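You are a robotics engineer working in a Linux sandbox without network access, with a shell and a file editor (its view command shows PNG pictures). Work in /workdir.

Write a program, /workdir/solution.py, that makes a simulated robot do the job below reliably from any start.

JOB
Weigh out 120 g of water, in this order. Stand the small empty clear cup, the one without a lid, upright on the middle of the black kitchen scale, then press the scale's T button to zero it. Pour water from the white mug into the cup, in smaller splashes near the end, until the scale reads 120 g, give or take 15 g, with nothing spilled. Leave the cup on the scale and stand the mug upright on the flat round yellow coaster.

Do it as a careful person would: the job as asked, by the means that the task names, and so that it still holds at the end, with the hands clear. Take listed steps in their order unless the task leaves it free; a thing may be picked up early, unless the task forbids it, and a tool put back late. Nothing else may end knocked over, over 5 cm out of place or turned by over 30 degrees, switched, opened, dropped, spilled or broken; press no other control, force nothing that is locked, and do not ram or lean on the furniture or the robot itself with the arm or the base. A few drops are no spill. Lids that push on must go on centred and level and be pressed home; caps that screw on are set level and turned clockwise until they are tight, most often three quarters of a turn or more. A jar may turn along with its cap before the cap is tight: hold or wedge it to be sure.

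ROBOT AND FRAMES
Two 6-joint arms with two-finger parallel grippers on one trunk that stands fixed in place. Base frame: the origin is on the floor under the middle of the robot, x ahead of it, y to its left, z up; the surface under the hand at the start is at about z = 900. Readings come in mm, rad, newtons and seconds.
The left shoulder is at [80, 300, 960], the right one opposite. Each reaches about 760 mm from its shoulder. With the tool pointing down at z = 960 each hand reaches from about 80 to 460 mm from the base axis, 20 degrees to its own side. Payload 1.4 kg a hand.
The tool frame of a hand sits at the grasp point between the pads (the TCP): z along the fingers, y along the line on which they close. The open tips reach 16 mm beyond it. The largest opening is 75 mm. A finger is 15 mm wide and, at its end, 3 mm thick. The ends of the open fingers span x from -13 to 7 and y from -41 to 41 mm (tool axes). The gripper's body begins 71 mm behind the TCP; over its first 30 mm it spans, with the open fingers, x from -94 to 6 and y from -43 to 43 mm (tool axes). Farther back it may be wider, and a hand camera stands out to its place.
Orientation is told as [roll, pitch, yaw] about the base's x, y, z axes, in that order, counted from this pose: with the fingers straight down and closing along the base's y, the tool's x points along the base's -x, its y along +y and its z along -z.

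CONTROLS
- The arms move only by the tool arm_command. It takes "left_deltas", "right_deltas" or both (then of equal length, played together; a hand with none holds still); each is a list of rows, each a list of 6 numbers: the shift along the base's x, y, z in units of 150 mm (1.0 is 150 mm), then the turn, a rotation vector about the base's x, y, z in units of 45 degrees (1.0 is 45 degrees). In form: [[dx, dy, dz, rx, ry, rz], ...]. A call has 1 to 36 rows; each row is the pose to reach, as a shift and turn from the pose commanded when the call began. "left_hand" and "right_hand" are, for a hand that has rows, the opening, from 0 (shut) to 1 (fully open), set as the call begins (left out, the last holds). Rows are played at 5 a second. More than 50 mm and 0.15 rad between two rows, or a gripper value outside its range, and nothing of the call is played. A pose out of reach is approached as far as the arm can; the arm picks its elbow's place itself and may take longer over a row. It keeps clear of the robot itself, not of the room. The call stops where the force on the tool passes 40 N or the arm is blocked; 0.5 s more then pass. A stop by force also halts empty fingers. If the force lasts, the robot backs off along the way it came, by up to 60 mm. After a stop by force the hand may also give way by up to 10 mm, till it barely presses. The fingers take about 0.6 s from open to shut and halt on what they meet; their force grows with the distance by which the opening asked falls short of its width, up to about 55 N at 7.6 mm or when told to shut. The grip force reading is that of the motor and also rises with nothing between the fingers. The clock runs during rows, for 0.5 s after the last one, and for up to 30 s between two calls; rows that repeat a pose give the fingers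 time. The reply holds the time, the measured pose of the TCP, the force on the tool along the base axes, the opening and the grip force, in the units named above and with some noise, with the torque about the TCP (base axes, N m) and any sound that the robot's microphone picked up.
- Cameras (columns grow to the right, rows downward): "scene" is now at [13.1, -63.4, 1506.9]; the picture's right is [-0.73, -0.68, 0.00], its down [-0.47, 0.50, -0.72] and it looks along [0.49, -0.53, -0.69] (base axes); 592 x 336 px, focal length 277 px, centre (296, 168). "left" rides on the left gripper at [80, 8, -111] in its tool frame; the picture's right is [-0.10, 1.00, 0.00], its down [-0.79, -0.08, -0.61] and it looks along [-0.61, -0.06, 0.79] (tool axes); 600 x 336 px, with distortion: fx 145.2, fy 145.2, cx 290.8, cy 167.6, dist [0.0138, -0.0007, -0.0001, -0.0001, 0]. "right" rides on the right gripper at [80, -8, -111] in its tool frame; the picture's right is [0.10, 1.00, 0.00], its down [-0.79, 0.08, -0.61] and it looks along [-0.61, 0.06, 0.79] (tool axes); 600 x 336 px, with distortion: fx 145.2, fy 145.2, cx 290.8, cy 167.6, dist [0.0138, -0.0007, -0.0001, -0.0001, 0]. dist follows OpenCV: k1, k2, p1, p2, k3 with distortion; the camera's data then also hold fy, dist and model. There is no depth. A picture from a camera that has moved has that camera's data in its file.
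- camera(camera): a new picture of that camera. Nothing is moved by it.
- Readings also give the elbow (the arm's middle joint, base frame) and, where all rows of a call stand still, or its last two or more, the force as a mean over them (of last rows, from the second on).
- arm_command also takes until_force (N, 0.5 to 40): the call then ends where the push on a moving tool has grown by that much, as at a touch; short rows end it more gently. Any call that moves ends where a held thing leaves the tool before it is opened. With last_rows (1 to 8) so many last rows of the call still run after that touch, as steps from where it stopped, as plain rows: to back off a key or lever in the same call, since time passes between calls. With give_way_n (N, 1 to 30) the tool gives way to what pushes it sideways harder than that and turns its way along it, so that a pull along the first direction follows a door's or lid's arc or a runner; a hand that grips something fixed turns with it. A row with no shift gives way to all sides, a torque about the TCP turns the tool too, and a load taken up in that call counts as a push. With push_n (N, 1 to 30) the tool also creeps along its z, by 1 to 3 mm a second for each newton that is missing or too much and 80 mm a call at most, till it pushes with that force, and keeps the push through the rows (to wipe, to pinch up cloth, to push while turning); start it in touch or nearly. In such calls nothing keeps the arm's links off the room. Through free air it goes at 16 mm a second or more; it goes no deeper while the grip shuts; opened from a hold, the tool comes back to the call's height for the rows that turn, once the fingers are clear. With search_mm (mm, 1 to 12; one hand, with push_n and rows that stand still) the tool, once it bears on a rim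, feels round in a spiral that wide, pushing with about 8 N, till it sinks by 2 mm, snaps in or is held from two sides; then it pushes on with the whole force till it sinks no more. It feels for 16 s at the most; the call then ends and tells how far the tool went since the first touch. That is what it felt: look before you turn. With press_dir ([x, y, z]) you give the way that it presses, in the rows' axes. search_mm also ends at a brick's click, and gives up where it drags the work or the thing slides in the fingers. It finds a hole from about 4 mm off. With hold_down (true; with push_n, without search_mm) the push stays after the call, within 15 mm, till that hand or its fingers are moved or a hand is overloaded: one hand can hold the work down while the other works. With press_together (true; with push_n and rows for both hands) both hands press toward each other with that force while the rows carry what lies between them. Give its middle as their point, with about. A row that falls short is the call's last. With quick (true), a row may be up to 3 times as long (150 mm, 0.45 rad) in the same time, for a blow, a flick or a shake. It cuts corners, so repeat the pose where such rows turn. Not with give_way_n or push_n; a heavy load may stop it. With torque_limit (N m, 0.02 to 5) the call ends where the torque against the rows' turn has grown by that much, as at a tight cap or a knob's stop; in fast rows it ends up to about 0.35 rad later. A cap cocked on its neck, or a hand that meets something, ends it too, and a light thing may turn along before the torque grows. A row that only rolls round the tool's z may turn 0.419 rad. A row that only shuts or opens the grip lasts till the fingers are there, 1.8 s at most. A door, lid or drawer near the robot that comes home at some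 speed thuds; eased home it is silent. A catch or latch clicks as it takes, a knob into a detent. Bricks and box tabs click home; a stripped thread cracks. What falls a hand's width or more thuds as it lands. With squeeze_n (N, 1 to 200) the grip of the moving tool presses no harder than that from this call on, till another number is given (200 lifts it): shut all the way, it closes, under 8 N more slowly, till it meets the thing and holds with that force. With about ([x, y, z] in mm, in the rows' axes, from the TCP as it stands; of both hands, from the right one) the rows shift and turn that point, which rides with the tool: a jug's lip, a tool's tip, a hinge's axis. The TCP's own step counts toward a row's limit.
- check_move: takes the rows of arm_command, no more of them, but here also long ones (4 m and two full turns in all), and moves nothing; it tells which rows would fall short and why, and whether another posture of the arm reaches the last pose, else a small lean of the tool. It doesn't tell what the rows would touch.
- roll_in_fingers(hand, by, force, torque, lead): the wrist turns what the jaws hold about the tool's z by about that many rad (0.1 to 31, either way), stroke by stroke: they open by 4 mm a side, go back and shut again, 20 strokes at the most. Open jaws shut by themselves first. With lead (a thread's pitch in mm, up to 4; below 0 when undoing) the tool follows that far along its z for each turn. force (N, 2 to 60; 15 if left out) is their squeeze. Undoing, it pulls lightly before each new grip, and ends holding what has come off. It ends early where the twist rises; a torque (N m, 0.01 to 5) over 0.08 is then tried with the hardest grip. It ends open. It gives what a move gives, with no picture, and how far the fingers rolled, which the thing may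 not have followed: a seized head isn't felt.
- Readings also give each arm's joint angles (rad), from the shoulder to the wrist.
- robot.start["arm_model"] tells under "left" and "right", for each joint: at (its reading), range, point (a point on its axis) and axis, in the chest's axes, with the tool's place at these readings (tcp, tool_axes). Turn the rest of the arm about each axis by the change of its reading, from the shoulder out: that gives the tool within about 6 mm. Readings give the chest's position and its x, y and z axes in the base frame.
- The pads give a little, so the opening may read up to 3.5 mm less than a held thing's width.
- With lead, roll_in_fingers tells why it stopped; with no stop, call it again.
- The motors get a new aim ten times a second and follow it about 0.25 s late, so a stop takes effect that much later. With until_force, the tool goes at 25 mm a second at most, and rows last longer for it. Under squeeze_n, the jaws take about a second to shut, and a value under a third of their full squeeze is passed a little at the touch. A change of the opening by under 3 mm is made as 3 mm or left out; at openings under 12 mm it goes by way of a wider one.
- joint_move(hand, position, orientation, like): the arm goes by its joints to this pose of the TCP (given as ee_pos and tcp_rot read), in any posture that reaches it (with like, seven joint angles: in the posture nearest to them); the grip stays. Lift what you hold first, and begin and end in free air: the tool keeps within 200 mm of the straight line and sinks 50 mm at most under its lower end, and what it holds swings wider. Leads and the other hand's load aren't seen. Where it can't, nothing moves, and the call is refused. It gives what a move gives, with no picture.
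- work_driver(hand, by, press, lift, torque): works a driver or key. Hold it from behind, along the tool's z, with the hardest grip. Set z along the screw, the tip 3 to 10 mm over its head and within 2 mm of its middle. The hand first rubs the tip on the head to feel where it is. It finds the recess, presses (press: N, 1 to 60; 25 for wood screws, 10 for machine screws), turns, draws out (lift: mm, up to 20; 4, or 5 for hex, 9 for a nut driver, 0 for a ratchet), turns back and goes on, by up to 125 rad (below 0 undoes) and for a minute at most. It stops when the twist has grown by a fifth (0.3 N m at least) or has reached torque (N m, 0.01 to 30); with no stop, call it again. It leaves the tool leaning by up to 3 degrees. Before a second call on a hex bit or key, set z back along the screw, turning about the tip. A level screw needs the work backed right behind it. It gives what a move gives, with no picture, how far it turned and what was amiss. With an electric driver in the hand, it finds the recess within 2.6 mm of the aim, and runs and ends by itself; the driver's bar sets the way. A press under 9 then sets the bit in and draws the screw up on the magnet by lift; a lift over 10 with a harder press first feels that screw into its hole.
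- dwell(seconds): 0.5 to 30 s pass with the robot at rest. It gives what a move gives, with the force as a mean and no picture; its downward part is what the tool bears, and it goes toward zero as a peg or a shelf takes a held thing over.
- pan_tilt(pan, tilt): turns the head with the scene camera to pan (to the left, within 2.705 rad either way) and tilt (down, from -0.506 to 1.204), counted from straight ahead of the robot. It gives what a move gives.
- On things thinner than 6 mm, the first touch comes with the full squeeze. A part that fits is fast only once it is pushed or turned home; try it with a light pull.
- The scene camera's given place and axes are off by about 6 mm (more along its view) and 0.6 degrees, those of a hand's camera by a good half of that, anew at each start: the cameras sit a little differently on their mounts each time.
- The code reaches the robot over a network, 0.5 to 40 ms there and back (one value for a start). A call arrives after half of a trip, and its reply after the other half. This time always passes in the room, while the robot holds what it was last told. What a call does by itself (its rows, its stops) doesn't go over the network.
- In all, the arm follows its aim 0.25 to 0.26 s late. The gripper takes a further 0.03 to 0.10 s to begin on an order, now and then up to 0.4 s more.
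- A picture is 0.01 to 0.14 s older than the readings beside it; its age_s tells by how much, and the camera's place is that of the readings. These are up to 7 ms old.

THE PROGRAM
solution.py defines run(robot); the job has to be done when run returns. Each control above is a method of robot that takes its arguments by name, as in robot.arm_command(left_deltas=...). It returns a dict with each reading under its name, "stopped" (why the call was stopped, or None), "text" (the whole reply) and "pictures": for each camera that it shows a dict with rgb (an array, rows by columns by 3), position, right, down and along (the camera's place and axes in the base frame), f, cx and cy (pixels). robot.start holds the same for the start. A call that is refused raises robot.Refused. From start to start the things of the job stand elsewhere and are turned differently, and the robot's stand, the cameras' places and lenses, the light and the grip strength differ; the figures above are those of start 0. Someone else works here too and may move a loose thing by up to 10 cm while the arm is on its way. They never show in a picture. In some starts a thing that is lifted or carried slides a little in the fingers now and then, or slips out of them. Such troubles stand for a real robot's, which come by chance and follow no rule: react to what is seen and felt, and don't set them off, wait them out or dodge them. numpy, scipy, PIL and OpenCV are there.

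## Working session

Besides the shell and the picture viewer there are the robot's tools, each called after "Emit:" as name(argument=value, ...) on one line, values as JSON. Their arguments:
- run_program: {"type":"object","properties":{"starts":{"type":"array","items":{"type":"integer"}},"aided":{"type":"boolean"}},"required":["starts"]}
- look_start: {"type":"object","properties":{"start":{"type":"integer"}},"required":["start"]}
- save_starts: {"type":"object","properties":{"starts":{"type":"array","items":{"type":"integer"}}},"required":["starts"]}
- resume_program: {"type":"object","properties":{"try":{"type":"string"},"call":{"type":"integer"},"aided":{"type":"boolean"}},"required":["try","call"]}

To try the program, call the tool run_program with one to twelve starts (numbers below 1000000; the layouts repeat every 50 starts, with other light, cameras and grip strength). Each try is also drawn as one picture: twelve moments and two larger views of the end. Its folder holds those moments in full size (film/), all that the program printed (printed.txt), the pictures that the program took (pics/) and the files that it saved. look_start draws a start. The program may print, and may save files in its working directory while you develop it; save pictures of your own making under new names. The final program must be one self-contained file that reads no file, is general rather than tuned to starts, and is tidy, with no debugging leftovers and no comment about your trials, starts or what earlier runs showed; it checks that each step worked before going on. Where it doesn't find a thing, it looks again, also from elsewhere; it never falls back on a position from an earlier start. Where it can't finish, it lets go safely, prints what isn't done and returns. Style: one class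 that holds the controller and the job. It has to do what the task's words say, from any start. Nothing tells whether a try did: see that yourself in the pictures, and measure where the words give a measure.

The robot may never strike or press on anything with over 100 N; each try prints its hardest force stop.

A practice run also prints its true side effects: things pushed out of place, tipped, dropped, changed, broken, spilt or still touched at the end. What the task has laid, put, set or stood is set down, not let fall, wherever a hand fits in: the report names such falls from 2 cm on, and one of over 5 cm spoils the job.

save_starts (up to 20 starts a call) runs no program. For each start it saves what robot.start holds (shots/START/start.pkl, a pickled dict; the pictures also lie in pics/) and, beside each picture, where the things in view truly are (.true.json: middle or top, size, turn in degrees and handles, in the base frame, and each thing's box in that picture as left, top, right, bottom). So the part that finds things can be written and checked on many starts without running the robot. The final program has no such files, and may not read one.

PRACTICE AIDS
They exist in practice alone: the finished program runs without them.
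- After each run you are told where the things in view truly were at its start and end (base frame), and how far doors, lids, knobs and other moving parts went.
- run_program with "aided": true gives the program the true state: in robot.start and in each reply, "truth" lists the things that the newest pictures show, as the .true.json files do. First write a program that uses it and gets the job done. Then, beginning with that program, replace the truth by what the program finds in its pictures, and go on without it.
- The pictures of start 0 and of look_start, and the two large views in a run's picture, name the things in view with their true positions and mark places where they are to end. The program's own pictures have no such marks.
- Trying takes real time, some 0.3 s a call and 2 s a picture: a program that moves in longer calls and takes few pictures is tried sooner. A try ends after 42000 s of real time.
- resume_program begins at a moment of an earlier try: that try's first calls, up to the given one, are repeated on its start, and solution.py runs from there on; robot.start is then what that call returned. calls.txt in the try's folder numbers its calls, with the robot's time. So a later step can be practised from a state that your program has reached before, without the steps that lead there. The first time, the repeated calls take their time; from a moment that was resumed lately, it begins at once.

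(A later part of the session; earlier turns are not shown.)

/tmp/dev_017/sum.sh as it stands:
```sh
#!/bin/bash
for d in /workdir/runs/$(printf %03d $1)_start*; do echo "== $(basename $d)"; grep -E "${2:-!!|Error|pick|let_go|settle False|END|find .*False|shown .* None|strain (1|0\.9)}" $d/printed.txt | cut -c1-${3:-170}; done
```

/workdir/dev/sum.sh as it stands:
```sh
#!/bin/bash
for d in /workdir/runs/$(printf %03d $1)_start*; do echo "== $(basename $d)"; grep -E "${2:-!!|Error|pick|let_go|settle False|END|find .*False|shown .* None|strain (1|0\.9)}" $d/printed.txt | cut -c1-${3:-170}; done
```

Emit:
run_program(starts=[115,120,123,143,128,135,136,138,144,148], aided=true)

```text
start 115: the program ran to its end; ended at 222 s after 175 calls; force stops 0; side effects: none; picture: runs/021_start115/film.png
truly, at the start (base frame, mm): rinsing cup middle [521.0, 360.0, 943.0], turned -74.0 degrees; kitchen scale pan top [548.0, 40.0, 918.0], turned -90.0 degrees; kitchen scale tare button middle [444.0, -15.0, 919.0], slid to -0.0 (shut 0.0, open 2.0); plastic mug middle [462.0, -171.0, 955.0], turned 140.0 degrees; round coaster middle [643.0, -166.0, 902.0], turned 167.0 degrees; gear bearing middle [660.0, -350.0, 907.0], turned -90.0 degrees; penguin figurine middle [669.0, 539.0, 927.0], turned -70.0 degrees; gnome figurine middle [672.0, 595.0, 937.0], turned -105.0 degrees; fox figurine middle [667.0, 479.0, 925.0], turned -100.0 degrees; owl figurine middle [668.0, 649.0, 930.0], turned -80.0 degrees; chick figurine middle [672.0, 430.0, 920.0], turned -60.0 degrees; kitchen scale middle [530.0, 40.0, 909.0], turned -90.0 degrees; sorting tray middle [687.0, -480.0, 917.0], turned -90.0 degrees; dryer heat dial middle [751.0, -280.0, 944.0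], turned to -45.0 degrees (shut -45.0, open 45.0)
truly, at the end (base frame, mm): rinsing cup middle [550.0, 40.0, 961.0], turned -109.0 degrees; kitchen scale pan top [548.0, 40.0, 918.0], turned -90.0 degrees; kitchen scale tare button middle [444.0, -15.0, 919.0], slid to -0.0 (shut 0.0, open 2.0); plastic mug middle [628.0, -172.0, 959.0], turned -167.0 degrees; round coaster middle [643.0, -166.0, 902.0], turned 166.0 degrees
truly, parts that move: kitchen scale tare button slides from 0 (shut) to 2 (open) mm: -0 at the start, -0 to 2 on the way, -0 at the end; dryer heat dial turns from -45 (shut) to 45 (open) degrees: -45 at the start, -45 to -45 on the way, -45 at the end; dryer start button slides from 0 (shut) to 2 (open) mm: -0 at the start, -0 to -0 on the way, -0 at the end; dryer power switch slides from 0 (shut) to 9 (open) mm: 0 at the start, 0 to 0 on the way, 0 at the end; green gear turns from 0 (shut) to 360 (open) degrees: -0 at the start, -0 to -0 on the way, -0 at the end; green gear turns from 0 (shut) to 360 (open) degrees: -0 at the start, -0 to -0 on the way, -0 at the end; green sun gear turns from 0 (shut) to 360 (open) degrees: 0 at the start, 0 to 0 on the way, 0 at the end; green gear turns from 0 (shut) to 360 (open) degrees: -0 at the start, -0 to -0 on the way, -0 at the end

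start 120: the program ran to its end; ended at 254 s after 204 calls; force stops 0; side effects: none; picture: runs/021_start120/film.png
truly, at the start (base frame, mm): rinsing cup middle [593.0, 339.0, 943.0], turned -14.0 degrees; kitchen scale pan top [548.0, 90.0, 918.0], turned -90.0 degrees; kitchen scale tare button middle [444.0, 35.0, 919.0], slid to -0.0 (shut 0.0, open 2.0); plastic mug middle [511.0, -214.0, 955.0], turned -32.0 degrees; round coaster middle [668.0, -149.0, 902.0], turned 72.0 degrees; kitchen scale middle [530.0, 90.0, 909.0], turned -90.0 degrees; gear bearing middle [660.0, -300.0, 907.0], turned -90.0 degrees; sorting tray middle [687.0, -430.0, 917.0], turned -90.0 degrees; sponge middle [700.0, 390.0, 916.0]; chick figurine middle [672.0, 480.0, 920.0], turned -60.0 degrees; sanding block middle [720.0, 280.0, 915.0], turned -2.0 degrees; fox figurine middle [667.0, 529.0, 925.0], turned -100.0 degrees; plastic scraper middle [725.0, 212.0, 906.0], turned -90.0 degrees
truly, at the end (base frame, mm): rinsing cup middle [550.0, 85.0, 961.0], turned -41.0 degrees; kitchen scale pan top [548.0, 90.0, 918.0], turned -90.0 degrees; kitchen scale tare button middle [444.0, 35.0, 919.0], slid to -0.0 (shut 0.0, open 2.0); plastic mug middle [653.0, -152.0, 959.0], turned -166.0 degrees; round coaster middle [668.0, -149.0, 902.0], turned 72.0 degrees
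truly, parts that move: kitchen scale tare button slides from 0 (shut) to 2 (open) mm: -0 at the start, -0 to 2 on the way, -0 at the end; dryer heat dial turns from -45 (shut) to 45 (open) degrees: -45 at the start, -45 to -45 on the way, -45 at the end; green gear turns from 0 (shut) to 360 (open) degrees: -0 at the start, -0 to -0 on the way, -0 at the end; green sun gear turns from 0 (shut) to 360 (open) degrees: 0 at the start, 0 to 0 on the way, 0 at the end; green gear turns from 0 (shut) to 360 (open) degrees: -0 at the start, -0 to -0 on the way, -0 at the end; dryer start button slides from 0 (shut) to 2 (open) mm: -0 at the start, -0 to -0 on the way, -0 at the end; dryer power switch slides from 0 (shut) to 9 (open) mm: 0 at the start, 0 to 0 on the way, 0 at the end; dryer lid turns from 0 (shut) to 100 (open) degrees: -0 at the start, -0 to -0 on the way, -0 at the end

start 123: the program ran to its end; ended at 258 s after 205 calls; force stops 0; side effects: none; picture: runs/021_start123/film.png
truly, at the start (base frame, mm): rinsing cup middle [583.0, 193.0, 943.0], turned -51.0 degrees; kitchen scale pan top [548.0, -10.0, 918.0], turned -90.0 degrees; kitchen scale tare button middle [444.0, -65.0, 919.0], slid to -0.0 (shut 0.0, open 2.0); plastic mug middle [456.0, -206.0, 955.0], turned 49.0 degrees; round coaster middle [639.0, -257.0, 902.0], turned -74.0 degrees; kitchen scale middle [530.0, -10.0, 909.0], turned -90.0 degrees; gear bearing middle [660.0, -400.0, 907.0], turned -90.0 degrees; chick figurine middle [672.0, 380.0, 920.0], turned -60.0 degrees; fox figurine middle [667.0, 429.0, 925.0], turned -100.0 degrees; sponge middle [700.0, 290.0, 916.0]; penguin figurine middle [669.0, 489.0, 927.0], turned -70.0 degrees;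 sanding block middle [720.0, 180.0, 915.0], turned -2.0 degrees; gnome figurine middle [672.0, 545.0, 937.0], turned -105.0 degrees; sorting tray middle [687.0, -530.0, 917.0], turned -90.0 degrees
truly, at the end (base frame, mm): rinsing cup middle [549.0, -13.0, 961.0], turned -72.0 degrees; kitchen scale pan top [548.0, -10.0, 918.0], turned -90.0 degrees; kitchen scale tare button middle [444.0, -65.0, 919.0], slid to -0.0 (shut 0.0, open 2.0); plastic mug middle [628.0, -262.0, 959.0], turned -176.0 degrees; round coaster middle [639.0, -257.0, 902.0], turned -74.0 degrees
truly, parts that move: kitchen scale tare button slides from 0 (shut) to 2 (open) mm: -0 at the start, -0 to 2 on the way, -0 at the end; dryer heat dial turns from -45 (shut) to 45 (open) degrees: -45 at the start, -45 to -45 on the way, -45 at the end; green gear turns from 0 (shut) to 360 (open) degrees: -0 at the start, -0 to -0 on the way, -0 at the end; green sun gear turns from 0 (shut) to 360 (open) degrees: 0 at the start, 0 to 0 on the way, 0 at the end; green gear turns from 0 (shut) to 360 (open) degrees: -0 at the start, -0 to -0 on the way, -0 at the end; dryer start button slides from 0 (shut) to 2 (open) mm: -0 at the start, -0 to -0 on the way, -0 at the end; dryer power switch slides from 0 (shut) to 9 (open) mm: 0 at the start, 0 to 0 on the way, 0 at the end; dryer lid turns from 0 (shut) to 100 (open) degrees: -0 at the start, -0 to -0 on the way, -0 at the end

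start 143: the program ran to its end; ended at 219 s after 172 calls; force stops 0; side effects: none; picture: runs/021_start143/film.png
truly, at the start (base frame, mm): rinsing cup middle [529.0, 272.0, 943.0], turned -1.0 degrees; kitchen scale pan top [648.0, -10.0, 918.0], turned -90.0 degrees; kitchen scale tare button middle [544.0, -65.0, 919.0], slid to -0.0 (shut 0.0, open 2.0); plastic mug middle [573.0, -228.0, 955.0], turned -110.0 degrees; round coaster middle [749.0, -202.0, 902.0], turned -60.0 degrees; kitchen scale middle [630.0, -10.0, 909.0], turned -90.0 degrees; gear bearing middle [760.0, -400.0, 907.0], turned -90.0 degrees; chick figurine middle [772.0, 380.0, 920.0], turned -60.0 degrees; fox figurine middle [767.0, 429.0, 925.0], turned -100.0 degrees; sponge middle [800.0, 290.0, 916.0]; penguin figurine middle [769.0, 489.0, 927.0], turned -70.0 degrees; sanding block middle [820.0, 180.0, 915.0], turned -2.0 degrees
truly, at the end (base frame, mm): rinsing cup middle [654.0, -11.0, 961.0], turned -25.0 degrees; kitchen scale pan top [648.0, -10.0, 918.0], turned -90.0 degrees; kitchen scale tare button middle [544.0, -65.0, 919.0], slid to -0.0 (shut 0.0, open 2.0); plastic mug middle [736.0, -204.0, 959.0], turned -172.0 degrees; round coaster middle [749.0, -202.0, 902.0], turned -60.0 degrees
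truly, parts that move: kitchen scale tare button slides from 0 (shut) to 2 (open) mm: -0 at the start, -0 to 2 on the way, -0 at the end; dryer heat dial turns from -45 (shut) to 45 (open) degrees: -45 at the start, -45 to -45 on the way, -45 at the end; green gear turns from 0 (shut) to 360 (open) degrees: -0 at the start, -0 to -0 on the way, -0 at the end; green gear turns from 0 (shut) to 360 (open) degrees: -0 at the start, -0 to -0 on the way, -0 at the end; green sun gear turns from 0 (shut) to 360 (open) degrees: 0 at the start, 0 to 0 on the way, 0 at the end; green gear turns from 0 (shut) to 360 (open) degrees: -0 at the start, -0 to -0 on the way, -0 at the end; green gear turns from 0 (shut) to 360 (open) degrees: -0 at the start, -0 to -0 on the way, -0 at the end; green gear turns from 0 (shut) to 360 (open) degrees: -0 at the start, -0 to -0 on the way, -0 at the end

start 128: the program ran to its end; ended at 286 s after 227 calls; force stops 0; side effects: none; picture: runs/021_start128/film.png
truly, at the start (base frame, mm): rinsing cup middle [619.0, 257.0, 943.0], turned 124.0 degrees; kitchen scale pan top [598.0, 90.0, 918.0], turned -90.0 degrees; kitchen scale tare button middle [494.0, 35.0, 919.0], slid to -0.0 (shut 0.0, open 2.0); plastic mug middle [499.0, -131.0, 955.0], turned 124.0 degrees; round coaster middle [699.0, -105.0, 902.0], turned -74.0 degrees; kitchen scale middle [580.0, 90.0, 909.0], turned -90.0 degrees; gear bearing middle [710.0, -300.0, 907.0], turned -90.0 degrees; green sun gear middle [710.0, -300.0, 912.0], turned to 0.0 degrees (shut 0.0, open 360.0); sorting tray middle [737.0, -430.0, 917.0], turned -90.0 degrees; sponge middle [750.0, 390.0, 916.0]; chick figurine middle [722.0, 480.0, 920.0],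 turned -60.0 degrees; sanding block middle [770.0, 280.0, 915.0], turned -2.0 degrees; plastic scraper middle [775.0, 212.0, 906.0], turned -90.0 degrees; fox figurine middle [717.0, 529.0, 925.0], turned -100.0 degrees; dryer heat dial middle [801.0, -230.0, 944.0], turned to -45.0 degrees (shut -45.0, open 45.0); dryer power switch middle [809.0, -283.0, 928.0], slid to 0.0 (shut 0.0, open 9.0)
truly, at the end (base frame, mm): rinsing cup middle [598.0, 91.0, 961.0], turned 105.0 degrees; kitchen scale pan top [598.0, 90.0, 918.0], turned -90.0 degrees; kitchen scale tare button middle [493.0, 36.0, 919.0], slid to -0.0 (shut 0.0, open 2.0); plastic mug middle [684.0, -116.0, 959.0], turned -162.0 degrees; round coaster middle [699.0, -105.0, 902.0], turned -74.0 degrees
truly, parts that move: kitchen scale tare button slides from 0 (shut) to 2 (open) mm: -0 at the start, -0 to 2 on the way, -0 at the end; green sun gear turns from 0 (shut) to 360 (open) degrees: 0 at the start, 0 to 0 on the way, 0 at the end; dryer heat dial turns from -45 (shut) to 45 (open) degrees: -45 at the start, -45 to -45 on the way, -45 at the end; dryer power switch slides from 0 (shut) to 9 (open) mm: 0 at the start, 0 to 0 on the way, 0 at the end; dryer lid turns from 0 (shut) to 100 (open) degrees: -0 at the start, -0 to -0 on the way, -0 at the end; dryer start button slides from 0 (shut) to 2 (open) mm: -0 at the start, -0 to -0 on the way, -0 at the end; green gear turns from 0 (shut) to 360 (open) degrees: -0 at the start, -0 to -0 on the way, -0 at the end; green gear turns from 0 (shut) to 360 (open) degrees: -0 at the start, -0 to -0 on the way, -0 at the end

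start 135: the program ran to its end; ended at 238 s after 187 calls; force stops 0; side effects: none; picture: runs/021_start135/film.png
truly, at the start (base frame, mm): rinsing cup middle [590.0, 197.0, 943.0], turned -19.0 degrees; kitchen scale pan top [548.0, 40.0, 918.0], turned -90.0 degrees; kitchen scale tare button middle [444.0, -15.0, 919.0], slid to -0.0 (shut 0.0, open 2.0); plastic mug middle [510.0, -303.0, 955.0], turned -40.0 degrees; round coaster middle [678.0, -179.0, 902.0], turned 179.0 degrees; kitchen scale middle [530.0, 40.0, 909.0], turned -90.0 degrees; gear bearing middle [660.0, -350.0, 907.0], turned -90.0 degrees; chick figurine middle [672.0, 430.0, 920.0], turned -60.0 degrees; sponge middle [700.0, 340.0, 916.0]; fox figurine middle [667.0, 479.0, 925.0], turned -100.0 degrees; sorting tray middle [687.0, -480.0, 917.0], turned -90.0 degrees; sanding block middle [720.0, 230.0, 915.0], turned -2.0 degrees; penguin figurine middle [669.0, 539.0, 927.0], turned -70.0 degrees; dryer heat dial middle [751.0, -280.0, 944.0], turned to -45.0 degrees (shut -45.0, open 45.0)
truly, at the end (base frame, mm): rinsing cup middle [548.0, 36.0, 961.0], turned -37.0 degrees; kitchen scale pan top [548.0, 40.0, 918.0], turned -90.0 degrees; kitchen scale tare button middle [444.0, -15.0, 919.0], slid to -0.0 (shut 0.0, open 2.0); plastic mug middle [665.0, -187.0, 959.0], turned -167.0 degrees; round coaster middle [679.0, -179.0, 902.0], turned 179.0 degrees
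truly, parts that move: kitchen scale tare button slides from 0 (shut) to 2 (open) mm: -0 at the start, -0 to 2 on the way, -0 at the end; dryer heat dial turns from -45 (shut) to 45 (open) degrees: -45 at the start, -45 to -45 on the way, -45 at the end; green gear turns from 0 (shut) to 360 (open) degrees: -0 at the start, -0 to -0 on the way, -0 at the end; green gear turns from 0 (shut) to 360 (open) degrees: -0 at the start, -0 to -0 on the way, -0 at the end; green gear turns from 0 (shut) to 360 (open) degrees: -0 at the start, -0 to -0 on the way, -0 at the end; green gear turns from 0 (shut) to 360 (open) degrees: -0 at the start, -0 to -0 on the way, -0 at the end; green sun gear turns from 0 (shut) to 360 (open) degrees: 0 at the start, 0 to 0 on the way, 0 at the end; green gear turns from 0 (shut) to 360 (open) degrees: -0 at the start, -0 to -0 on the way, -0 at the end

start 136: the program ran to its end; ended at 508 s after 404 calls; force stops 0; side effects: none; picture: runs/021_start136/film.png
truly, at the start (base frame, mm): rinsing cup middle [572.0, 293.0, 943.0], turned 129.0 degrees; kitchen scale pan top [548.0, 140.0, 918.0], turned -90.0 degrees; kitchen scale tare button middle [444.0, 85.0, 919.0], slid to -0.0 (shut 0.0, open 2.0); plastic mug middle [451.0, -157.0, 955.0], turned 97.0 degrees; round coaster middle [590.0, -77.0, 902.0], turned -142.0 degrees; kitchen scale middle [530.0, 140.0, 909.0], turned -90.0 degrees; gear bearing middle [660.0, -250.0, 907.0], turned -90.0 degrees; sorting tray middle [687.0, -380.0, 917.0], turned -90.0 degrees; sanding block middle [720.0, 330.0, 915.0], turned -2.0 degrees; sponge middle [700.0, 440.0, 916.0]; plastic scraper middle [725.0, 262.0, 906.0], turned -90.0 degrees; chick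 figurine middle [672.0, 530.0, 920.0], turned -60.0 degrees
truly, at the end (base frame, mm): rinsing cup middle [550.0, 137.0, 961.0], turned 112.0 degrees; kitchen scale pan top [548.0, 141.0, 918.0], turned -90.0 degrees; kitchen scale tare button middle [444.0, 85.0, 919.0], slid to -0.0 (shut 0.0, open 2.0); plastic mug middle [615.0, -82.0, 959.0], turned -158.0 degrees; round coaster middle [625.0, -73.0, 902.0], turned -164.0 degrees
truly, parts that move: kitchen scale tare button slides from 0 (shut) to 2 (open) mm: -0 at the start, -0 to 2 on the way, -0 at the end; dryer heat dial turns from -45 (shut) to 45 (open) degrees: -45 at the start, -45 to -45 on the way, -45 at the end; green gear turns from 0 (shut) to 360 (open) degrees: -0 at the start, -0 to -0 on the way, -0 at the end; green gear turns from 0 (shut) to 360 (open) degrees: -0 at the start, -0 to -0 on the way, -0 at the end; dryer lid turns from 0 (shut) to 100 (open) degrees: -0 at the start, -0 to -0 on the way, -0 at the end; green gear turns from 0 (shut) to 360 (open) degrees: -0 at the start, -0 to -0 on the way, -0 at the end; green sun gear turns from 0 (shut) to 360 (open) degrees: 0 at the start, 0 to 0 on the way, 0 at the end; green gear turns from 0 (shut) to 360 (open) degrees: -0 at the start, -0 to -0 on the way, -0 at the end

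start 138: the program ran to its end; ended at 314 s after 245 calls; force stops 0; side effects: none; picture: runs/021_start138/film.png
truly, at the start (base frame, mm): rinsing cup middle [562.0, 412.0, 943.0], turned 176.0 degrees; kitchen scale pan top [548.0, 90.0, 918.0], turned -90.0 degrees; kitchen scale tare button middle [444.0, 35.0, 919.0], slid to -0.0 (shut 0.0, open 2.0); plastic mug middle [528.0, -94.0, 955.0], turned 94.0 degrees; round coaster middle [661.0, -77.0, 902.0], turned 101.0 degrees; gear bearing middle [660.0, -300.0, 907.0], turned -90.0 degrees; penguin figurine middle [669.0, 589.0, 927.0], turned -70.0 degrees; sorting tray middle [687.0, -430.0, 917.0], turned -90.0 degrees; fox figurine middle [667.0, 529.0, 925.0], turned -100.0 degrees; gnome figurine middle [672.0, 645.0, 937.0], turned -105.0 degrees; chick figurine middle [672.0, 480.0, 920.0], turned -60.0 degrees; owl figurine middle [668.0, 699.0, 930.0], turned -80.0 degrees; kitchen scale middle [530.0, 90.0, 909.0], turned -90.0 degrees
truly, at the end (base frame, mm): rinsing cup middle [548.0, 88.0, 961.0], turned 136.0 degrees; kitchen scale pan top [548.0, 90.0, 918.0], turned -90.0 degrees; kitchen scale tare button middle [444.0, 35.0, 919.0], slid to -0.0 (shut 0.0, open 2.0); plastic mug middle [652.0, -81.0, 959.0], turned -160.0 degrees; round coaster middle [661.0, -77.0, 902.0], turned 101.0 degrees
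truly, parts that move: kitchen scale tare button slides from 0 (shut) to 2 (open) mm: -0 at the start, -0 to 2 on the way, -0 at the end; dryer heat dial turns from -45 (shut) to 45 (open) degrees: -45 at the start, -45 to -45 on the way, -45 at the end; dryer start button slides from 0 (shut) to 2 (open) mm: -0 at the start, -0 to -0 on the way, -0 at the end; dryer lid turns from 0 (shut) to 100 (open) degrees: -0 at the start, -0 to -0 on the way, -0 at the end; green sun gear turns from 0 (shut) to 360 (open) degrees: 0 at the start, 0 to 0 on the way, 0 at the end; green gear turns from 0 (shut) to 360 (open) degrees: -0 at the start, -0 to -0 on the way, -0 at the end; dryer power switch slides from 0 (shut) to 9 (open) mm: 0 at the start, 0 to 0 on the way, 0 at the end

start 144: the program ran to its end; ended at 211 s after 168 calls; force stops 0; side effects: none; picture: runs/021_start144/film.png
truly, at the start (base frame, mm): rinsing cup middle [505.0, 342.0, 943.0], turned 64.0 degrees; kitchen scale pan top [548.0, 140.0, 918.0], turned -90.0 degrees; kitchen scale tare button middle [444.0, 85.0, 919.0], slid to -0.0 (shut 0.0, open 2.0); plastic mug middle [471.0, -164.0, 955.0], turned 155.0 degrees; round coaster middle [663.0, -130.0, 902.0], turned -100.0 degrees; gear bearing middle [660.0, -250.0, 907.0], turned -90.0 degrees; sorting tray middle [687.0, -380.0, 917.0], turned -90.0 degrees; fox figurine middle [667.0, 579.0, 925.0], turned -100.0 degrees; chick figurine middle [672.0, 530.0, 920.0], turned -60.0 degrees; penguin figurine middle [669.0, 639.0, 927.0], turned -70.0 degrees; gnome figurine middle [672.0, 695.0, 937.0], turned -105.0 degrees; owl figurine middle [668.0, 749.0, 930.0], turned -80.0 degrees; sponge middle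 [700.0, 440.0, 916.0]
truly, at the end (base frame, mm): rinsing cup middle [555.0, 135.0, 961.0], turned 40.0 degrees; kitchen scale pan top [548.0, 140.0, 918.0], turned -90.0 degrees; kitchen scale tare button middle [444.0, 85.0, 919.0], slid to -0.0 (shut 0.0, open 2.0); plastic mug middle [648.0, -137.0, 959.0], turned -164.0 degrees; round coaster middle [663.0, -130.0, 902.0], turned -100.0 degrees
truly, parts that move: kitchen scale tare button slides from 0 (shut) to 2 (open) mm: -0 at the start, -0 to 2 on the way, -0 at the end; dryer heat dial turns from -45 (shut) to 45 (open) degrees: -45 at the start, -45 to -45 on the way, -45 at the end; dryer start button slides from 0 (shut) to 2 (open) mm: -0 at the start, -0 to -0 on the way, -0 at the end; green gear turns from 0 (shut) to 360 (open) degrees: -0 at the start, -0 to -0 on the way, -0 at the end; green sun gear turns from 0 (shut) to 360 (open) degrees: 0 at the start, 0 to 0 on the way, 0 at the end; green gear turns from 0 (shut) to 360 (open) degrees: -0 at the start, -0 to -0 on the way, -0 at the end; dryer power switch slides from 0 (shut) to 9 (open) mm: 0 at the start, 0 to 0 on the way, 0 at the end; green gear turns from 0 (shut) to 360 (open) degrees: -0 at the start, -0 to -0 on the way, -0 at the end

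start 148: the program ran to its end; ended at 251 s after 203 calls; force stops 0; side effects: none; picture: runs/021_start148/film.png
truly, at the start (base frame, mm): rinsing cup middle [505.0, 210.0, 943.0], turned 110.0 degrees; kitchen scale pan top [548.0, 40.0, 918.0], turned -90.0 degrees; kitchen scale tare button middle [444.0, -15.0, 919.0], slid to -0.0 (shut 0.0, open 2.0); plastic mug middle [455.0, -212.0, 955.0], turned 55.0 degrees; round coaster middle [652.0, -143.0, 902.0], turned -6.0 degrees; kitchen scale middle [530.0, 40.0, 909.0], turned -90.0 degrees; gear bearing middle [660.0, -350.0, 907.0], turned -90.0 degrees; chick figurine middle [672.0, 430.0, 920.0], turned -60.0 degrees; sponge middle [700.0, 340.0, 916.0]; fox figurine middle [667.0, 479.0, 925.0], turned -100.0 degrees; sanding block middle [720.0, 230.0, 915.0], turned -2.0 degrees; sorting tray middle [687.0, -480.0, 917.0], turned -90.0 degrees; penguin figurine middle [669.0, 539.0, 927.0], turned -70.0 degrees
truly, at the end (base frame, mm): rinsing cup middle [550.0, 38.0, 961.0], turned 94.0 degrees; kitchen scale pan top [548.0, 40.0, 918.0], turned -90.0 degrees; kitchen scale tare button middle [444.0, -15.0, 919.0], slid to -0.0 (shut 0.0, open 2.0); plastic mug middle [638.0, -147.0, 959.0], turned -165.0 degrees; round coaster middle [652.0, -143.0, 902.0], turned -6.0 degrees
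truly, parts that move: kitchen scale tare button slides from 0 (shut) to 2 (open) mm: -0 at the start, -0 to 2 on the way, -0 at the end; dryer heat dial turns from -45 (shut) to 45 (open) degrees: -45 at the start, -45 to -45 on the way, -45 at the end; dryer power switch slides from 0 (shut) to 9 (open) mm: 0 at the start, 0 to 0 on the way, 0 at the end; dryer start button slides from 0 (shut) to 2 (open) mm: -0 at the start, -0 to -0 on the way, -0 at the end; dryer lid turns from 0 (shut) to 100 (open) degrees: -0 at the start, -0 to -0 on the way, -0 at the end; green gear turns from 0 (shut) to 360 (open) degrees: -0 at the start, -0 to -0 on the way, -0 at the end; green sun gear turns from 0 (shut) to 360 (open) degrees: 0 at the start, 0 to 0 on the way, 0 at the end; green gear turns from 0 (shut) to 360 (open) degrees: -0 at the start, -0 to -0 on the way, -0 at the end
```

```bash
cd /workdir; cat > dev/w.sh <<'E'
#!/bin/bash
/workdir/dev/sum.sh $1 'read_weight \[|Done|Not done|Stopped' 120 | awk '/^==/{printf "\n%s ",$2;next}/read_weight/{printf "%s ",$NF;next}{printf "| %s",$0}'; echo
E
chmod +x dev/w.sh; dev/w.sh 21; dev/sum.sh 21 '!!|Error|pick.*False|set_down.*False|settle False|find .*False|shown .* None|strain (1|2)|turn_mug' 130
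```

```text
021_start115 0 86 107 118 118 | Done: the scale shows 118 g.
021_start120 0 73 101 114 124 124 | Done: the scale shows 124 g.
021_start123 0 83 103 114 120 120 | Done: the scale shows 120 g.
021_start128 0 92 113 118 118 | Done: the scale shows 118 g.
021_start135 0 85 106 117 117 | Done: the scale shows 117 g.
021_start136 0 0 0 0 0 83 104 115 115 | Done: the scale shows 115 g.
021_start138 0 0 84 103 115 115 | Done: the scale shows 115 g.
021_start143 0 72 103 116 116 | Done: the scale shows 116 g.
021_start144 0 79 105 116 116 | Done: the scale shows 116 g.
021_start148 0 79 103 114 121 121 | Done: the scale shows 121 g.
== 021_start115
== 021_start120
 95 130.4 turn_mug ['right'] -> None 
== 021_start123
 98 129.8 turn_mug ['right'] -> None 
!!STOP 198 stopped in row 12 (right hand): the arm was blocked (hand on something outside); the commanded pose is now the measured
198 243.3 !!short right [-2.8  0.2 -9.2] [-0.2  0.8  0.3]
== 021_start128
 68  88.9   shown scene None
 71  95.6   shown scene None
 96 127.2   shown scene None
122 162.4 turn_mug ['right'] -> None 
219 269.5   settle False right 4 [ -2.6  -2.4 -11.9] [ 0.3 -1.   0.1]
== 021_start135
 92 126.5 turn_mug ['right'] -> None 
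== 021_start136
 57  73.1 find ['cup'] -> False False
 97 127.0 turn_mug ['right'] -> None 
!!STOP 128 stopped in row 7 (right hand): the held thing left the tool; the commanded pose is now the measured one
128 165.2 !!short right [-10.6  -4.9 -21.8] [-2.4  4.7  0.8]
168 217.3   settle False right 2 [ -8.2   3.  -21.7] [-0.7  1.5  0.1]
183 237.0   settle False right 3 [ -8.8  -0.  -10.8] [-0.  -0.1  0. ]
185 240.1 !!short right [16.9  9.5 45.9] [  6.7 -12.6  -3.2]
226 291.6   settle False right 2 [ -5.5  -1.8 -24.2] [-0.4  1.2 -0.4]
232 304.1   settle False right 5 [-6.   0.4 -7.2] [ 1.2 -1.4 -0. ]
239 309.3   settle False right 2 [14.4  9.3 17.6] [ 1.9 -2.3 -0.2]
258 324.9   settle False right 4 [ -4.4   0.7 -11.5] [ 0.5 -1.3 -0.1]
!!STOP 292 stopped in row 7 (right hand): the held thing left the tool; the commanded pose is now the measured one
292 367.6 !!short right [ -8.2  -2.6 -16.6] [-1.8  3.6  0.6]
394 487.2   settle False right 5 [-3.6 -1.1 -9.1] [ 0.4 -1.2  0.2]
== 021_start138
  8  13.2 find ['coaster'] -> False False
 99 132.2 turn_mug ['right'] -> None 
!!STOP 128 stopped in row 7 (right hand): the held thing left the tool; the commanded pose is now the measured one
128 168.2 !!short right [ -9.5  -3.5 -25. ] [-2.7  4.6  1. ]
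144 192.7 pick ['mug', 'right', 50, 10.5, 200] -> False gap 50.0 cup[ 2  0 -1] mug[ 5 -1  0] yaw+1
== 021_start143
== 021_start144
== 021_start148
 91 123.4 turn_mug ['right'] -> None 
```

```bash
cd /workdir && grep -v '^$' runs/021_start136/printed.txt | awk '$1+0>=112 && $1+0<=330 || /^!!/' | grep -v shown | cut -c1-215
```

```text
113 143.0   look S sc+100/0 co+100/0 mu+65/0 cu+81/0 |R f60[ 0.3  1.9 -1.1] sc-52/0 co+59/0 mu+77/0 cu+51/0   E  cup[ 1  2 -1] mug[ 0 -3  0] yaw+0
118 149.9   settle True right 3 [ 1.  -0.2  2.1] [-0.  -0.3  0. ]
119 152.3 pick ['mug', 'right', 50, 10.5, 200] -> True gap 10.3 cup[ 1  2 -1] mug[ 0 -2  0] tilt 0.0/0 yaw+0
120 152.3  travel left [ 475.  288. 1112.] az -4 pitch 58 strain 0.00
123 158.7   look L sc+92/1 co+59/0 mu+88/0 cu+62/0   E  cup[ 0  2 -1] mug[-1  0  1] tilt 1.5/0 yaw+0
126 160.9 read_weight ['left'] -> 0 
!!STOP 128 stopped in row 7 (right hand): the held thing left the tool; the commanded pose is now the measured one
128 165.2 !!short right [-10.6  -4.9 -21.8] [-2.4  4.7  0.8]
128 165.2 let_go mug ([430.0, -174.0, 955.0], 0, [900.0, 1010.0]) [0.1, 0.2, -0.1]
131 170.8  travel left [ 178.  503. 1070.] az 59 pitch 29 strain 0.00
132 175.4  travel right [ 177. -504. 1070.] az -60 pitch 29 strain 0.00
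134 179.4 survey ['scale', 'coaster', 'mug', 'cup'] -> None  sc+100/0 co+100/0 mu+77/14 cu+69/0 cup[ 1  2 -1] mug[ 5 -4  0] yaw+1
135 179.4 survey ['scale', 'coaster', 'mug', 'cup'] -> None  sc+100/0 co+100/0 mu+86/0 cu+75/0 cup[ 1  1 -1] mug[ 4 -4  0] yaw+0
136 179.4  travel right [ 319. -144. 1068.] az -13 pitch 59 strain 0.13
140 184.9   look S sc+100/0 co+100/0 mu+51/0 cu+75/0 |R f60[ 0.3  1.9 -0.8] sc+81/0 co+71/0 mu+67/0 cu-30/0   E  cup[ 1  1 -1] mug[ 3 -4  0] yaw+0
143 186.7   look S sc+100/0 co+100/0 mu+53/0 cu+71/0 |R f61[ 0.3  1.8 -0.8] sc+87/1 co+57/0 mu+72/0 cu-33/0   E  cup[ 1  2 -1] mug[ 2 -4  0] yaw+0
146 188.3   look S sc+100/0 co+100/0 mu+60/0 cu+71/0 |R f60[ 0.3  1.8 -0.8] sc+63/0 co+57/0 mu+75/0 cu+51/0   E  cup[ 1  2 -1] mug[ 2 -4  0] yaw+1
149 190.0   look S sc+100/0 co+100/0 mu+68/0 cu+83/0 |R f61[ 0.3  1.8 -0.9] sc-54/0 co+55/0 mu+69/0 cu+61/0   E  cup[ 1  2 -1] mug[ 2 -4  0] yaw+1
152 195.9 pick ['mug', 'right', 50, 10.5, 200] -> True gap 10.3 cup[ 1  2 -1] mug[ 2 -4  0] tilt 0.0/0 yaw+1
153 195.9  travel left [432. 242. 979.] az 8 pitch 30 strain 0.00
156 201.4   look L sc+98/1 co-50/0 cu+62/0   E  cup[ 1  2 -1] mug[ 2 -3  0] tilt 0.0/0 yaw+1
159 203.6 read_weight ['left'] -> 0 
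165 207.7   look R sc+61/0 co+63/0 mu+60/0 cu+54/0 |S sc+100/0 co+100/0 mu+89/0 cu+79/0 |L sc+100/0 co-50/0 cu+50/0   E  cup[ 1  2 -1] mug[ 0 -4  0] tilt 7.5/13 yaw+0
165 207.7  travel right [ 581.   11. 1008.] az 41 pitch 67 strain 0.00
166 214.6    trail 29 [ -6.3   3.2 -20.5] [-0.7  2.8  1.2]
168 217.3   settle False right 2 [ -8.2   3.  -21.7] [-0.7  1.5  0.1]
168 217.3  travel right [ 392. -162.  988.] az -12 pitch 67 strain 0.00
169 223.3    trail 27 [-13.  -13.2 -27.1] [-6.8  4.2 -0.8]
176 227.7   look R sc-13/1 co-53/0 mu+56/0 cu-29/0 |S sc+100/0 ~ co+100/5 mu+86/2 cu+77/0 |L sc+98/0 co-50/0 cu+56/0   E  cup[ 1  1 -1] mug[-7 -1 11] tilt 1.7/0 yaw+0
183 237.0   settle False right 3 [ -8.8  -0.  -10.8] [-0.  -0.1  0. ]
184 238.3 let_go mug ([450.0, -177.0, 955.0], 0, [900.0, 1011.0]) [-4.2, 0.2, 13.2]
185 240.1 !!short right [16.9  9.5 45.9] [  6.7 -12.6  -3.2]
187 243.5 set_down ['mug'] -> True 
187 243.5  travel left [ 178.  503. 1070.] az 59 pitch 29 strain 0.00
188 247.5  travel right [ 177. -504. 1070.] az -60 pitch 29 strain 0.00
190 251.5 survey ['scale', 'coaster', 'mug', 'cup'] -> None  sc+100/0 co+100/0 mu+72/2 cu+77/0 cup[ 1  0 -1] mug[-1 -3  0] yaw-1
191 251.5 survey ['scale', 'coaster', 'mug', 'cup'] -> None  sc+100/0 co+100/0 mu+76/0 cu+84/0 cup[ 1  1 -1] mug[-1 -3  0] yaw-1
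192 251.5  travel right [ 335. -142. 1068.] az -15 pitch 59 strain 0.13
196 257.2   look S sc+100/0 co+100/0 cu+88/0 |R f56[ 0.2  1.6 -0.5] sc+81/0 co+73/0 mu+79/0 cu+41/0   E  cup[ 1  0 -1] mug[-1 -4  0] yaw+0
200 260.2   look S sc+100/0 co+100/0 ~ mu-50/0 cu+86/0 |R f59[ 0.2  1.6 -0.6] sc+81/0 co+63/0 mu+83/0 cu-37/0   E  cup[ 2  0 -1] mug[ 0 -4  0] yaw+0
203 261.8   look S sc+100/0 co+100/0 mu+58/0 cu+84/0 |R f63[ 0.2  1.6 -0.7] sc+66/0 co+63/0 mu+82/0 cu+59/0   E  cup[ 1  1 -1] mug[ 1 -4  0] yaw+0
206 263.4   look S sc+100/0 co+100/0 mu+85/0 cu+84/0 |R f59[ 0.2  1.6 -0.7] sc-53/0 co+61/0 mu+80/0 cu+53/0   E  cup[ 1  1 -1] mug[ 1 -4  0] yaw+0
210 270.5 pick ['mug', 'right', 50, 10.5, 200] -> True gap 10.3 cup[ 1  1 -1] mug[ 1 -4  0] tilt 0.0/0 yaw+0
211 270.5  travel left [ 426.  338. 1043.] az 0 pitch 29 strain 0.00
214 275.6   look L sc+98/0 co+67/0 cu+50/0   E  cup[ 1  0 -1] mug[ 0 -4  0] tilt 0.0/0 yaw+0
217 277.8 read_weight ['left'] -> 0 
223 281.9   look R sc-52/0 co+63/0 mu+60/0 cu+63/0 |S sc+100/0 co+100/0 mu?45/0 cu+86/0 |L sc+100/0 co+63/0 cu+58/0   E  cup[ 1  0 -1] mug[-3 -4  1] tilt 7.1/13 yaw+0
223 281.9  travel right [ 582.   12. 1008.] az 41 pitch 67 strain 0.00
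224 288.9    trail 30 [ -5.4   1.  -22.4] [-1.3  2.6  0.6]
226 291.6   settle False right 2 [ -5.5  -1.8 -24.2] [-0.4  1.2 -0.4]
226 291.6  travel right [ 411. -164.  988.] az -13 pitch 67 strain 0.00
227 297.6    trail 27 [-14.  -16.3 -30. ] [-7.   4.6 -0.6]
232 304.1   settle False right 5 [-6.   0.4 -7.2] [ 1.2 -1.4 -0. ]
236 304.1   look R sc-36/0 co+55/0 mu+61/4 cu+65/0 |S sc+100/0 ~ co+100/0 cu+88/0 |L sc+98/0 co+71/0 cu+54/0   E  cup[ 1  1 -1] mug[-4 -2  1] tilt 3.9/0 yaw+0
236 304.1  travel right [ 415. -165. 1013.] az -14 pitch 69 strain 0.00
239 309.3   settle False right 2 [14.4  9.3 17.6] [ 1.9 -2.3 -0.2]
243 309.3   look R sc-32/0 co+67/0 mu+63/0 cu+61/0 |S sc+100/0 co+100/0 mu+55/1 cu+84/0 |L sc+98/0 co+73/0 cu+52/0   E  cup[ 1  1 -1] mug[-2 -1  1] tilt 0.6/1 yaw+0
243 309.3  travel right [ 417. -165. 1017.] az -15 pitch 67 strain 0.00
251 315.6   look R sc-45/0 co+57/0 mu+69/0 cu+59/0 |S sc+100/0 co+100/0 cu+77/0 |L sc+98/0 co+73/0 cu+50/0   E  cup[ 1  1 -1] mug[-2 -2  0] tilt 3.9/8 yaw+0
258 324.9   settle False right 4 [ -4.4   0.7 -11.5] [ 0.5 -1.3 -0.1]
259 326.2 let_go mug ([453.0, -178.0, 963.0], 10, [898.0, 1028.0]) [-2.0, 0.2, 1.3]
262 331.4 set_down ['mug'] -> True 
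262 331.4  travel left [ 178.  503. 1070.] az 59 pitch 29 strain 0.00
263 334.8  travel right [ 177. -504. 1070.] az -60 pitch 29 strain 0.00
265 338.9 survey ['scale', 'coaster', 'mug', 'cup'] -> None  sc+100/0 co+100/0 mu+88/0 cu+84/0 cup[ 1  1 -1] mug[ 0 -3  0] yaw+0
266 338.9 survey ['scale', 'coaster', 'mug', 'cup'] -> None  sc+100/0 co+100/0 mu+89/0 cu+84/0 cup[ 1  2 -1] mug[ 0 -3  0] yaw+0
267 338.9  travel right [ 338. -136. 1068.] az -17 pitch 59 strain 0.19
271 345.0   look S sc+100/0 co+84/0 cu+75/0 |R f56[ 0.2  1.4 -0.3] sc+81/0 co+63/0 mu+73/0 cu-37/0   E  cup[ 1  2 -1] mug[ 0 -3  0] yaw+0
274 346.8   look S sc+100/0 co+100/0 mu+100/0 cu+83/0 |R f53[ 0.1  1.4 -0.3] sc+73/0 co+63/0 mu+79/0 cu+43/0   E  cup[ 1  2 -1] mug[ 0 -3  0] yaw+0
277 348.4   look S sc+100/0 co+100/0 mu+91/0 cu+81/0 |R f57[ 0.1  1.4 -0.4] sc+64/0 co+59/0 mu+80/0 cu+50/0   E  cup[ 1  2 -1] mug[ 0 -3  0] yaw+0
280 350.1   look S sc+100/0 co+100/0 mu+93/0 cu+84/0 |R f57[ 0.1  1.4 -0.4] sc-50/0 co+59/0 mu+85/0 cu+55/0   E  cup[ 1  2 -1] mug[ 0 -3  0] yaw+0
283 356.0 pick ['mug', 'right', 50, 10.5, 200] -> True gap 10.3 cup[ 1  2 -1] mug[ 0 -3  0] tilt 0.0/0 yaw+0
284 356.0  travel left [ 419.  274. 1104.] az 25 pitch 52 strain 0.00
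287 361.1   look L sc+100/1 co+69/0 cu+52/0   E  cup[ 1  2 -1] mug[ 0 -3  0] tilt 0.0/0 yaw+0
290 363.2 read_weight ['left'] -> 0 
!!STOP 292 stopped in row 7 (right hand): the held thing left the tool; the commanded pose is now the measured one
292 367.6 !!short right [ -8.2  -2.6 -16.6] [-1.8  3.6  0.6]
292 367.6 let_go mug ([444.0, -168.0, 955.0], 0, [900.0, 1010.0]) [1.2, 0.0, 0.0]
295 373.0  travel left [ 178.  503. 1070.] az 59 pitch 29 strain 0.00
296 376.6  travel right [ 177. -504. 1070.] az -60 pitch 29 strain 0.00
298 380.8 survey ['scale', 'coaster', 'mug', 'cup'] -> None  sc+100/0 co+100/0 mu+91/11 cu+81/0 cup[ 1  2 -1] mug[ 4 -4  0] yaw+0
299 380.8 survey ['scale', 'coaster', 'mug', 'cup'] -> None  sc+100/0 co+100/0 mu+92/0 cu+77/0 cup[ 2  2 -1] mug[ 3 -4  0] yaw+0
300 380.8  travel right [ 341. -116. 1068.] az -23 pitch 59 strain 0.35
304 386.7   look S sc+100/0 co+66/0 cu+83/0 |R f56[ 0.1  1.4 -0.3] sc+81/0 co+65/0 mu+73/0 cu-30/0   E  cup[ 2  2 -1] mug[ 2 -4  0] yaw+0
307 388.5   look S sc+100/0 co+86/0 cu+81/0 |R f55[ 0.1  1.4 -0.4] sc+71/0 co+59/0 mu+75/0 cu-32/0   E  cup[ 2  2 -1] mug[ 2 -4  0] yaw+0
310 390.1   look S sc+100/0 co+100/0 mu+86/0 cu+81/0 |R f60[ 0.   1.3 -0.4] sc+70/0 co+57/0 mu+71/0 cu+43/0   E  cup[ 2  2 -1] mug[ 2 -3  0] yaw+0
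313 391.7   look S sc+100/0 co+100/0 mu+86/0 cu+88/0 |R f52[ 0.   1.3 -0.4] sc-47/0 co+57/0 mu+79/0 cu+50/0   E  cup[ 2  2 -1] mug[ 2 -3  0] yaw+0
319 401.0 pick ['mug', 'right', 50, 10.5, 200] -> True gap 10.3 cup[ 2  2 -1] mug[ 2 -3  0] tilt 0.0/0 yaw+0
320 401.0  travel left [ 543.  324. 1091.] az -3 pitch 44 strain 0.00
323 407.3   look L sc+100/0 co+78/2 mu+77/1 cu+50/0   E  cup[ 1  2 -1] mug[ 1 -3  2] tilt 1.6/0 yaw+1
326 409.5 read_weight ['left'] -> 0 
```

```bash
cd /workdir && grep -v '^$' runs/021_start128/printed.txt | awk '($1+0>=44 && $1+0<=100) || $1+0>=205' | cut -c1-200; echo; grep -v '^$' runs/021_start123/printed.txt | awk '$1+0>=186' | cut -c1-200
```

```text
 45  61.1 survey ['scale', 'cup'] -> None  sc+100/0 co+100/0 mu+94/0 cu+90/0 cup[2 0 0] mug[-2 -1  0] yaw+0
 45  61.1  travel left [ 466.   52. 1047.] az -31 pitch 45 strain 0.00
 49  68.2   look S co+100/0 mu+94/0 |L sc+100/0 co+59/0 mu+69/1 cu+62/0   E  cup[2 0 0] mug[-2 -1  0] yaw+0
 49  68.2  travel left [471.  49. 987.] az -31 pitch 27 strain 0.03
 53  71.6   look S co+100/0 mu+92/0 |L sc+100/0 mu+67/1 cu+45/0   E  cup[2 0 0] mug[-2 -1  0] yaw+0
 56  73.3   look S co+100/0 mu+94/0 |L sc+97/0 mu+80/0 cu+64/0   E  cup[2 1 0] mug[-3 -1  0] yaw+0
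 61  79.5   settle True left 4 [-1.6  0.9 -2.7] [ 0.5  0.5 -0. ]
 67  88.9   shown left 25
 68  88.9   shown scene None
 68  88.9  travel left [ 180.  502. 1070.] az 59 pitch 29 strain 0.00
 70  95.6 survey ['scale', 'cup'] -> None  sc+100/0 co+100/0 mu+94/0 cu+90/0 cup[2 0 0] mug[-3 -1  0] yaw+0
 71  95.6   shown scene None
 71  95.6  travel left [ 466.   52. 1047.] az -31 pitch 46 strain 0.00
 75 103.6   look S co+100/0 mu+94/0 |L sc+100/0 co+59/0 mu+69/0 cu+47/0   E  cup[2 0 0] mug[-2 -1  0] yaw+0
 75 103.6  travel left [470.  49. 987.] az -31 pitch 28 strain 0.02
 79 106.9   look S co+100/0 mu+91/0 |L sc+100/0 mu+70/1 cu+50/0   E  cup[2 0 0] mug[-2 -1  0] yaw+0
 82 108.8   look S co+100/0 mu+92/0 |L sc+97/0 mu+74/0 cu+66/0   E  cup[2 0 0] mug[-2 -1  0] yaw+0
 85 112.4   settle True left 3 [ 1.5 -0.4  1.1] [-0.2 -0.3  0.1]
 89 117.0   settle True left 4 [-0.5  0.1 -2.6] [ 0.2  0.3 -0. ]
 95 127.2   shown left 0
 96 127.2   shown scene None
 96 127.2  travel left [ 180.  502. 1070.] az 59 pitch 29 strain 0.00
 97 133.9 tare [] -> None 
 98 133.9 survey ['scale', 'coaster', 'mug', 'cup'] -> None  sc+100/0 co+100/0 mu+94/0 cu+88/0 cup[2 0 0] mug[-2 -1  0] yaw+0
100 133.9  travel right [ 434. -162. 1074.] az -20 pitch 34 strain 0.14
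205 254.3   shown left 118
205 254.3 read_weight ['left'] -> 118 
205 254.3  travel right [ 629. -126.  995.] az 17 pitch 72 strain 0.00
206 258.0    trail 11 [ 1.   0.7 -0.3] [-0.2  0.2 -0.1]
210 258.0   look R sc-15/1 co-50/0 mu+100/0 cu+48/3 |S sc+100/0 co+100/0 mu+53/1 cu+79/0 |L sc+75/0 co-52/0 mu-44/5 cu+56/0   E  cup[ 1  1 -1] mug[0 0 9] tilt 1.6/4 yaw+0
219 269.5   settle False right 4 [ -2.6  -2.4 -11.9] [ 0.3 -1.   0.1]
220 270.8 let_go mug ([690.0, -114.0, 965.0], 7, [902.0, 1028.0]) [-6.7, -0.7, 1.3]
223 276.1 set_down ['mug', 'coaster', 50] -> True 
223 276.1  travel right [ 175. -505. 1070.] az -60 pitch 29 strain 0.00
224 281.5  travel left [ 180.  502. 1070.] az 59 pitch 29 strain 0.00
226 285.9 survey ['mug'] -> None  sc+100/0 co+100/0 mu+86/1 cu+77/0 cup[ 1  1 -1] mug[ 1 -2  0] yaw-1
227 285.9 survey ['scale', 'cup'] -> None  sc+100/0 co+100/0 mu+91/0 cu+73/0 cup[ 1  1 -1] mug[ 1 -2  0] yaw-1
227 285.9 END

186 228.0   shown left 120
186 228.0 read_weight ['left'] -> 120 
186 228.0  travel right [ 587. -261. 1003.] az -1 pitch 74 strain 0.00
187 232.2    trail 14 [ 1.1 -0.1 -2.9] [ 0.2  0.4 -0.1]
191 232.2   look R sc-36/1 co+59/0 mu+83/0 cu+66/0 |S sc+100/0 co+95/0 mu+86/1 cu+47/0 |L sc+73/0 co+68/0 mu+64/0 cu+50/0   E  cup[ 1  0 -1] mug[ 2 -2  3] tilt 9.8/13 yaw+0
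198 243.3    trail 12 [-2.8  0.2 -9.2] [-0.2  0.8  0.3]
198 243.3 !!short right [-2.8  0.2 -9.2] [-0.2  0.8  0.3]
198 243.3 let_go mug ([630.0, -262.0, 961.0], 2, [904.0, 1018.0]) [-0.4, -0.7, -0.8]
201 248.5 set_down ['mug', 'coaster', 50] -> True 
201 248.5  travel right [ 181. -502. 1070.] az -59 pitch 29 strain 0.00
202 252.9  travel left [ 174.  505. 1070.] az 60 pitch 29 strain 0.00
204 257.7 survey ['mug'] -> None  sc+98/0 co+100/0 mu+70/3 cu+62/0 cup[ 1  0 -1] mug[ 2 -1  0] yaw+0
205 257.7 survey ['scale', 'cup'] -> None  sc+98/0 co+100/0 mu+70/0 cu+62/0 cup[ 1  0 -1] mug[ 3 -1  0] yaw+0
205 257.7 END
```

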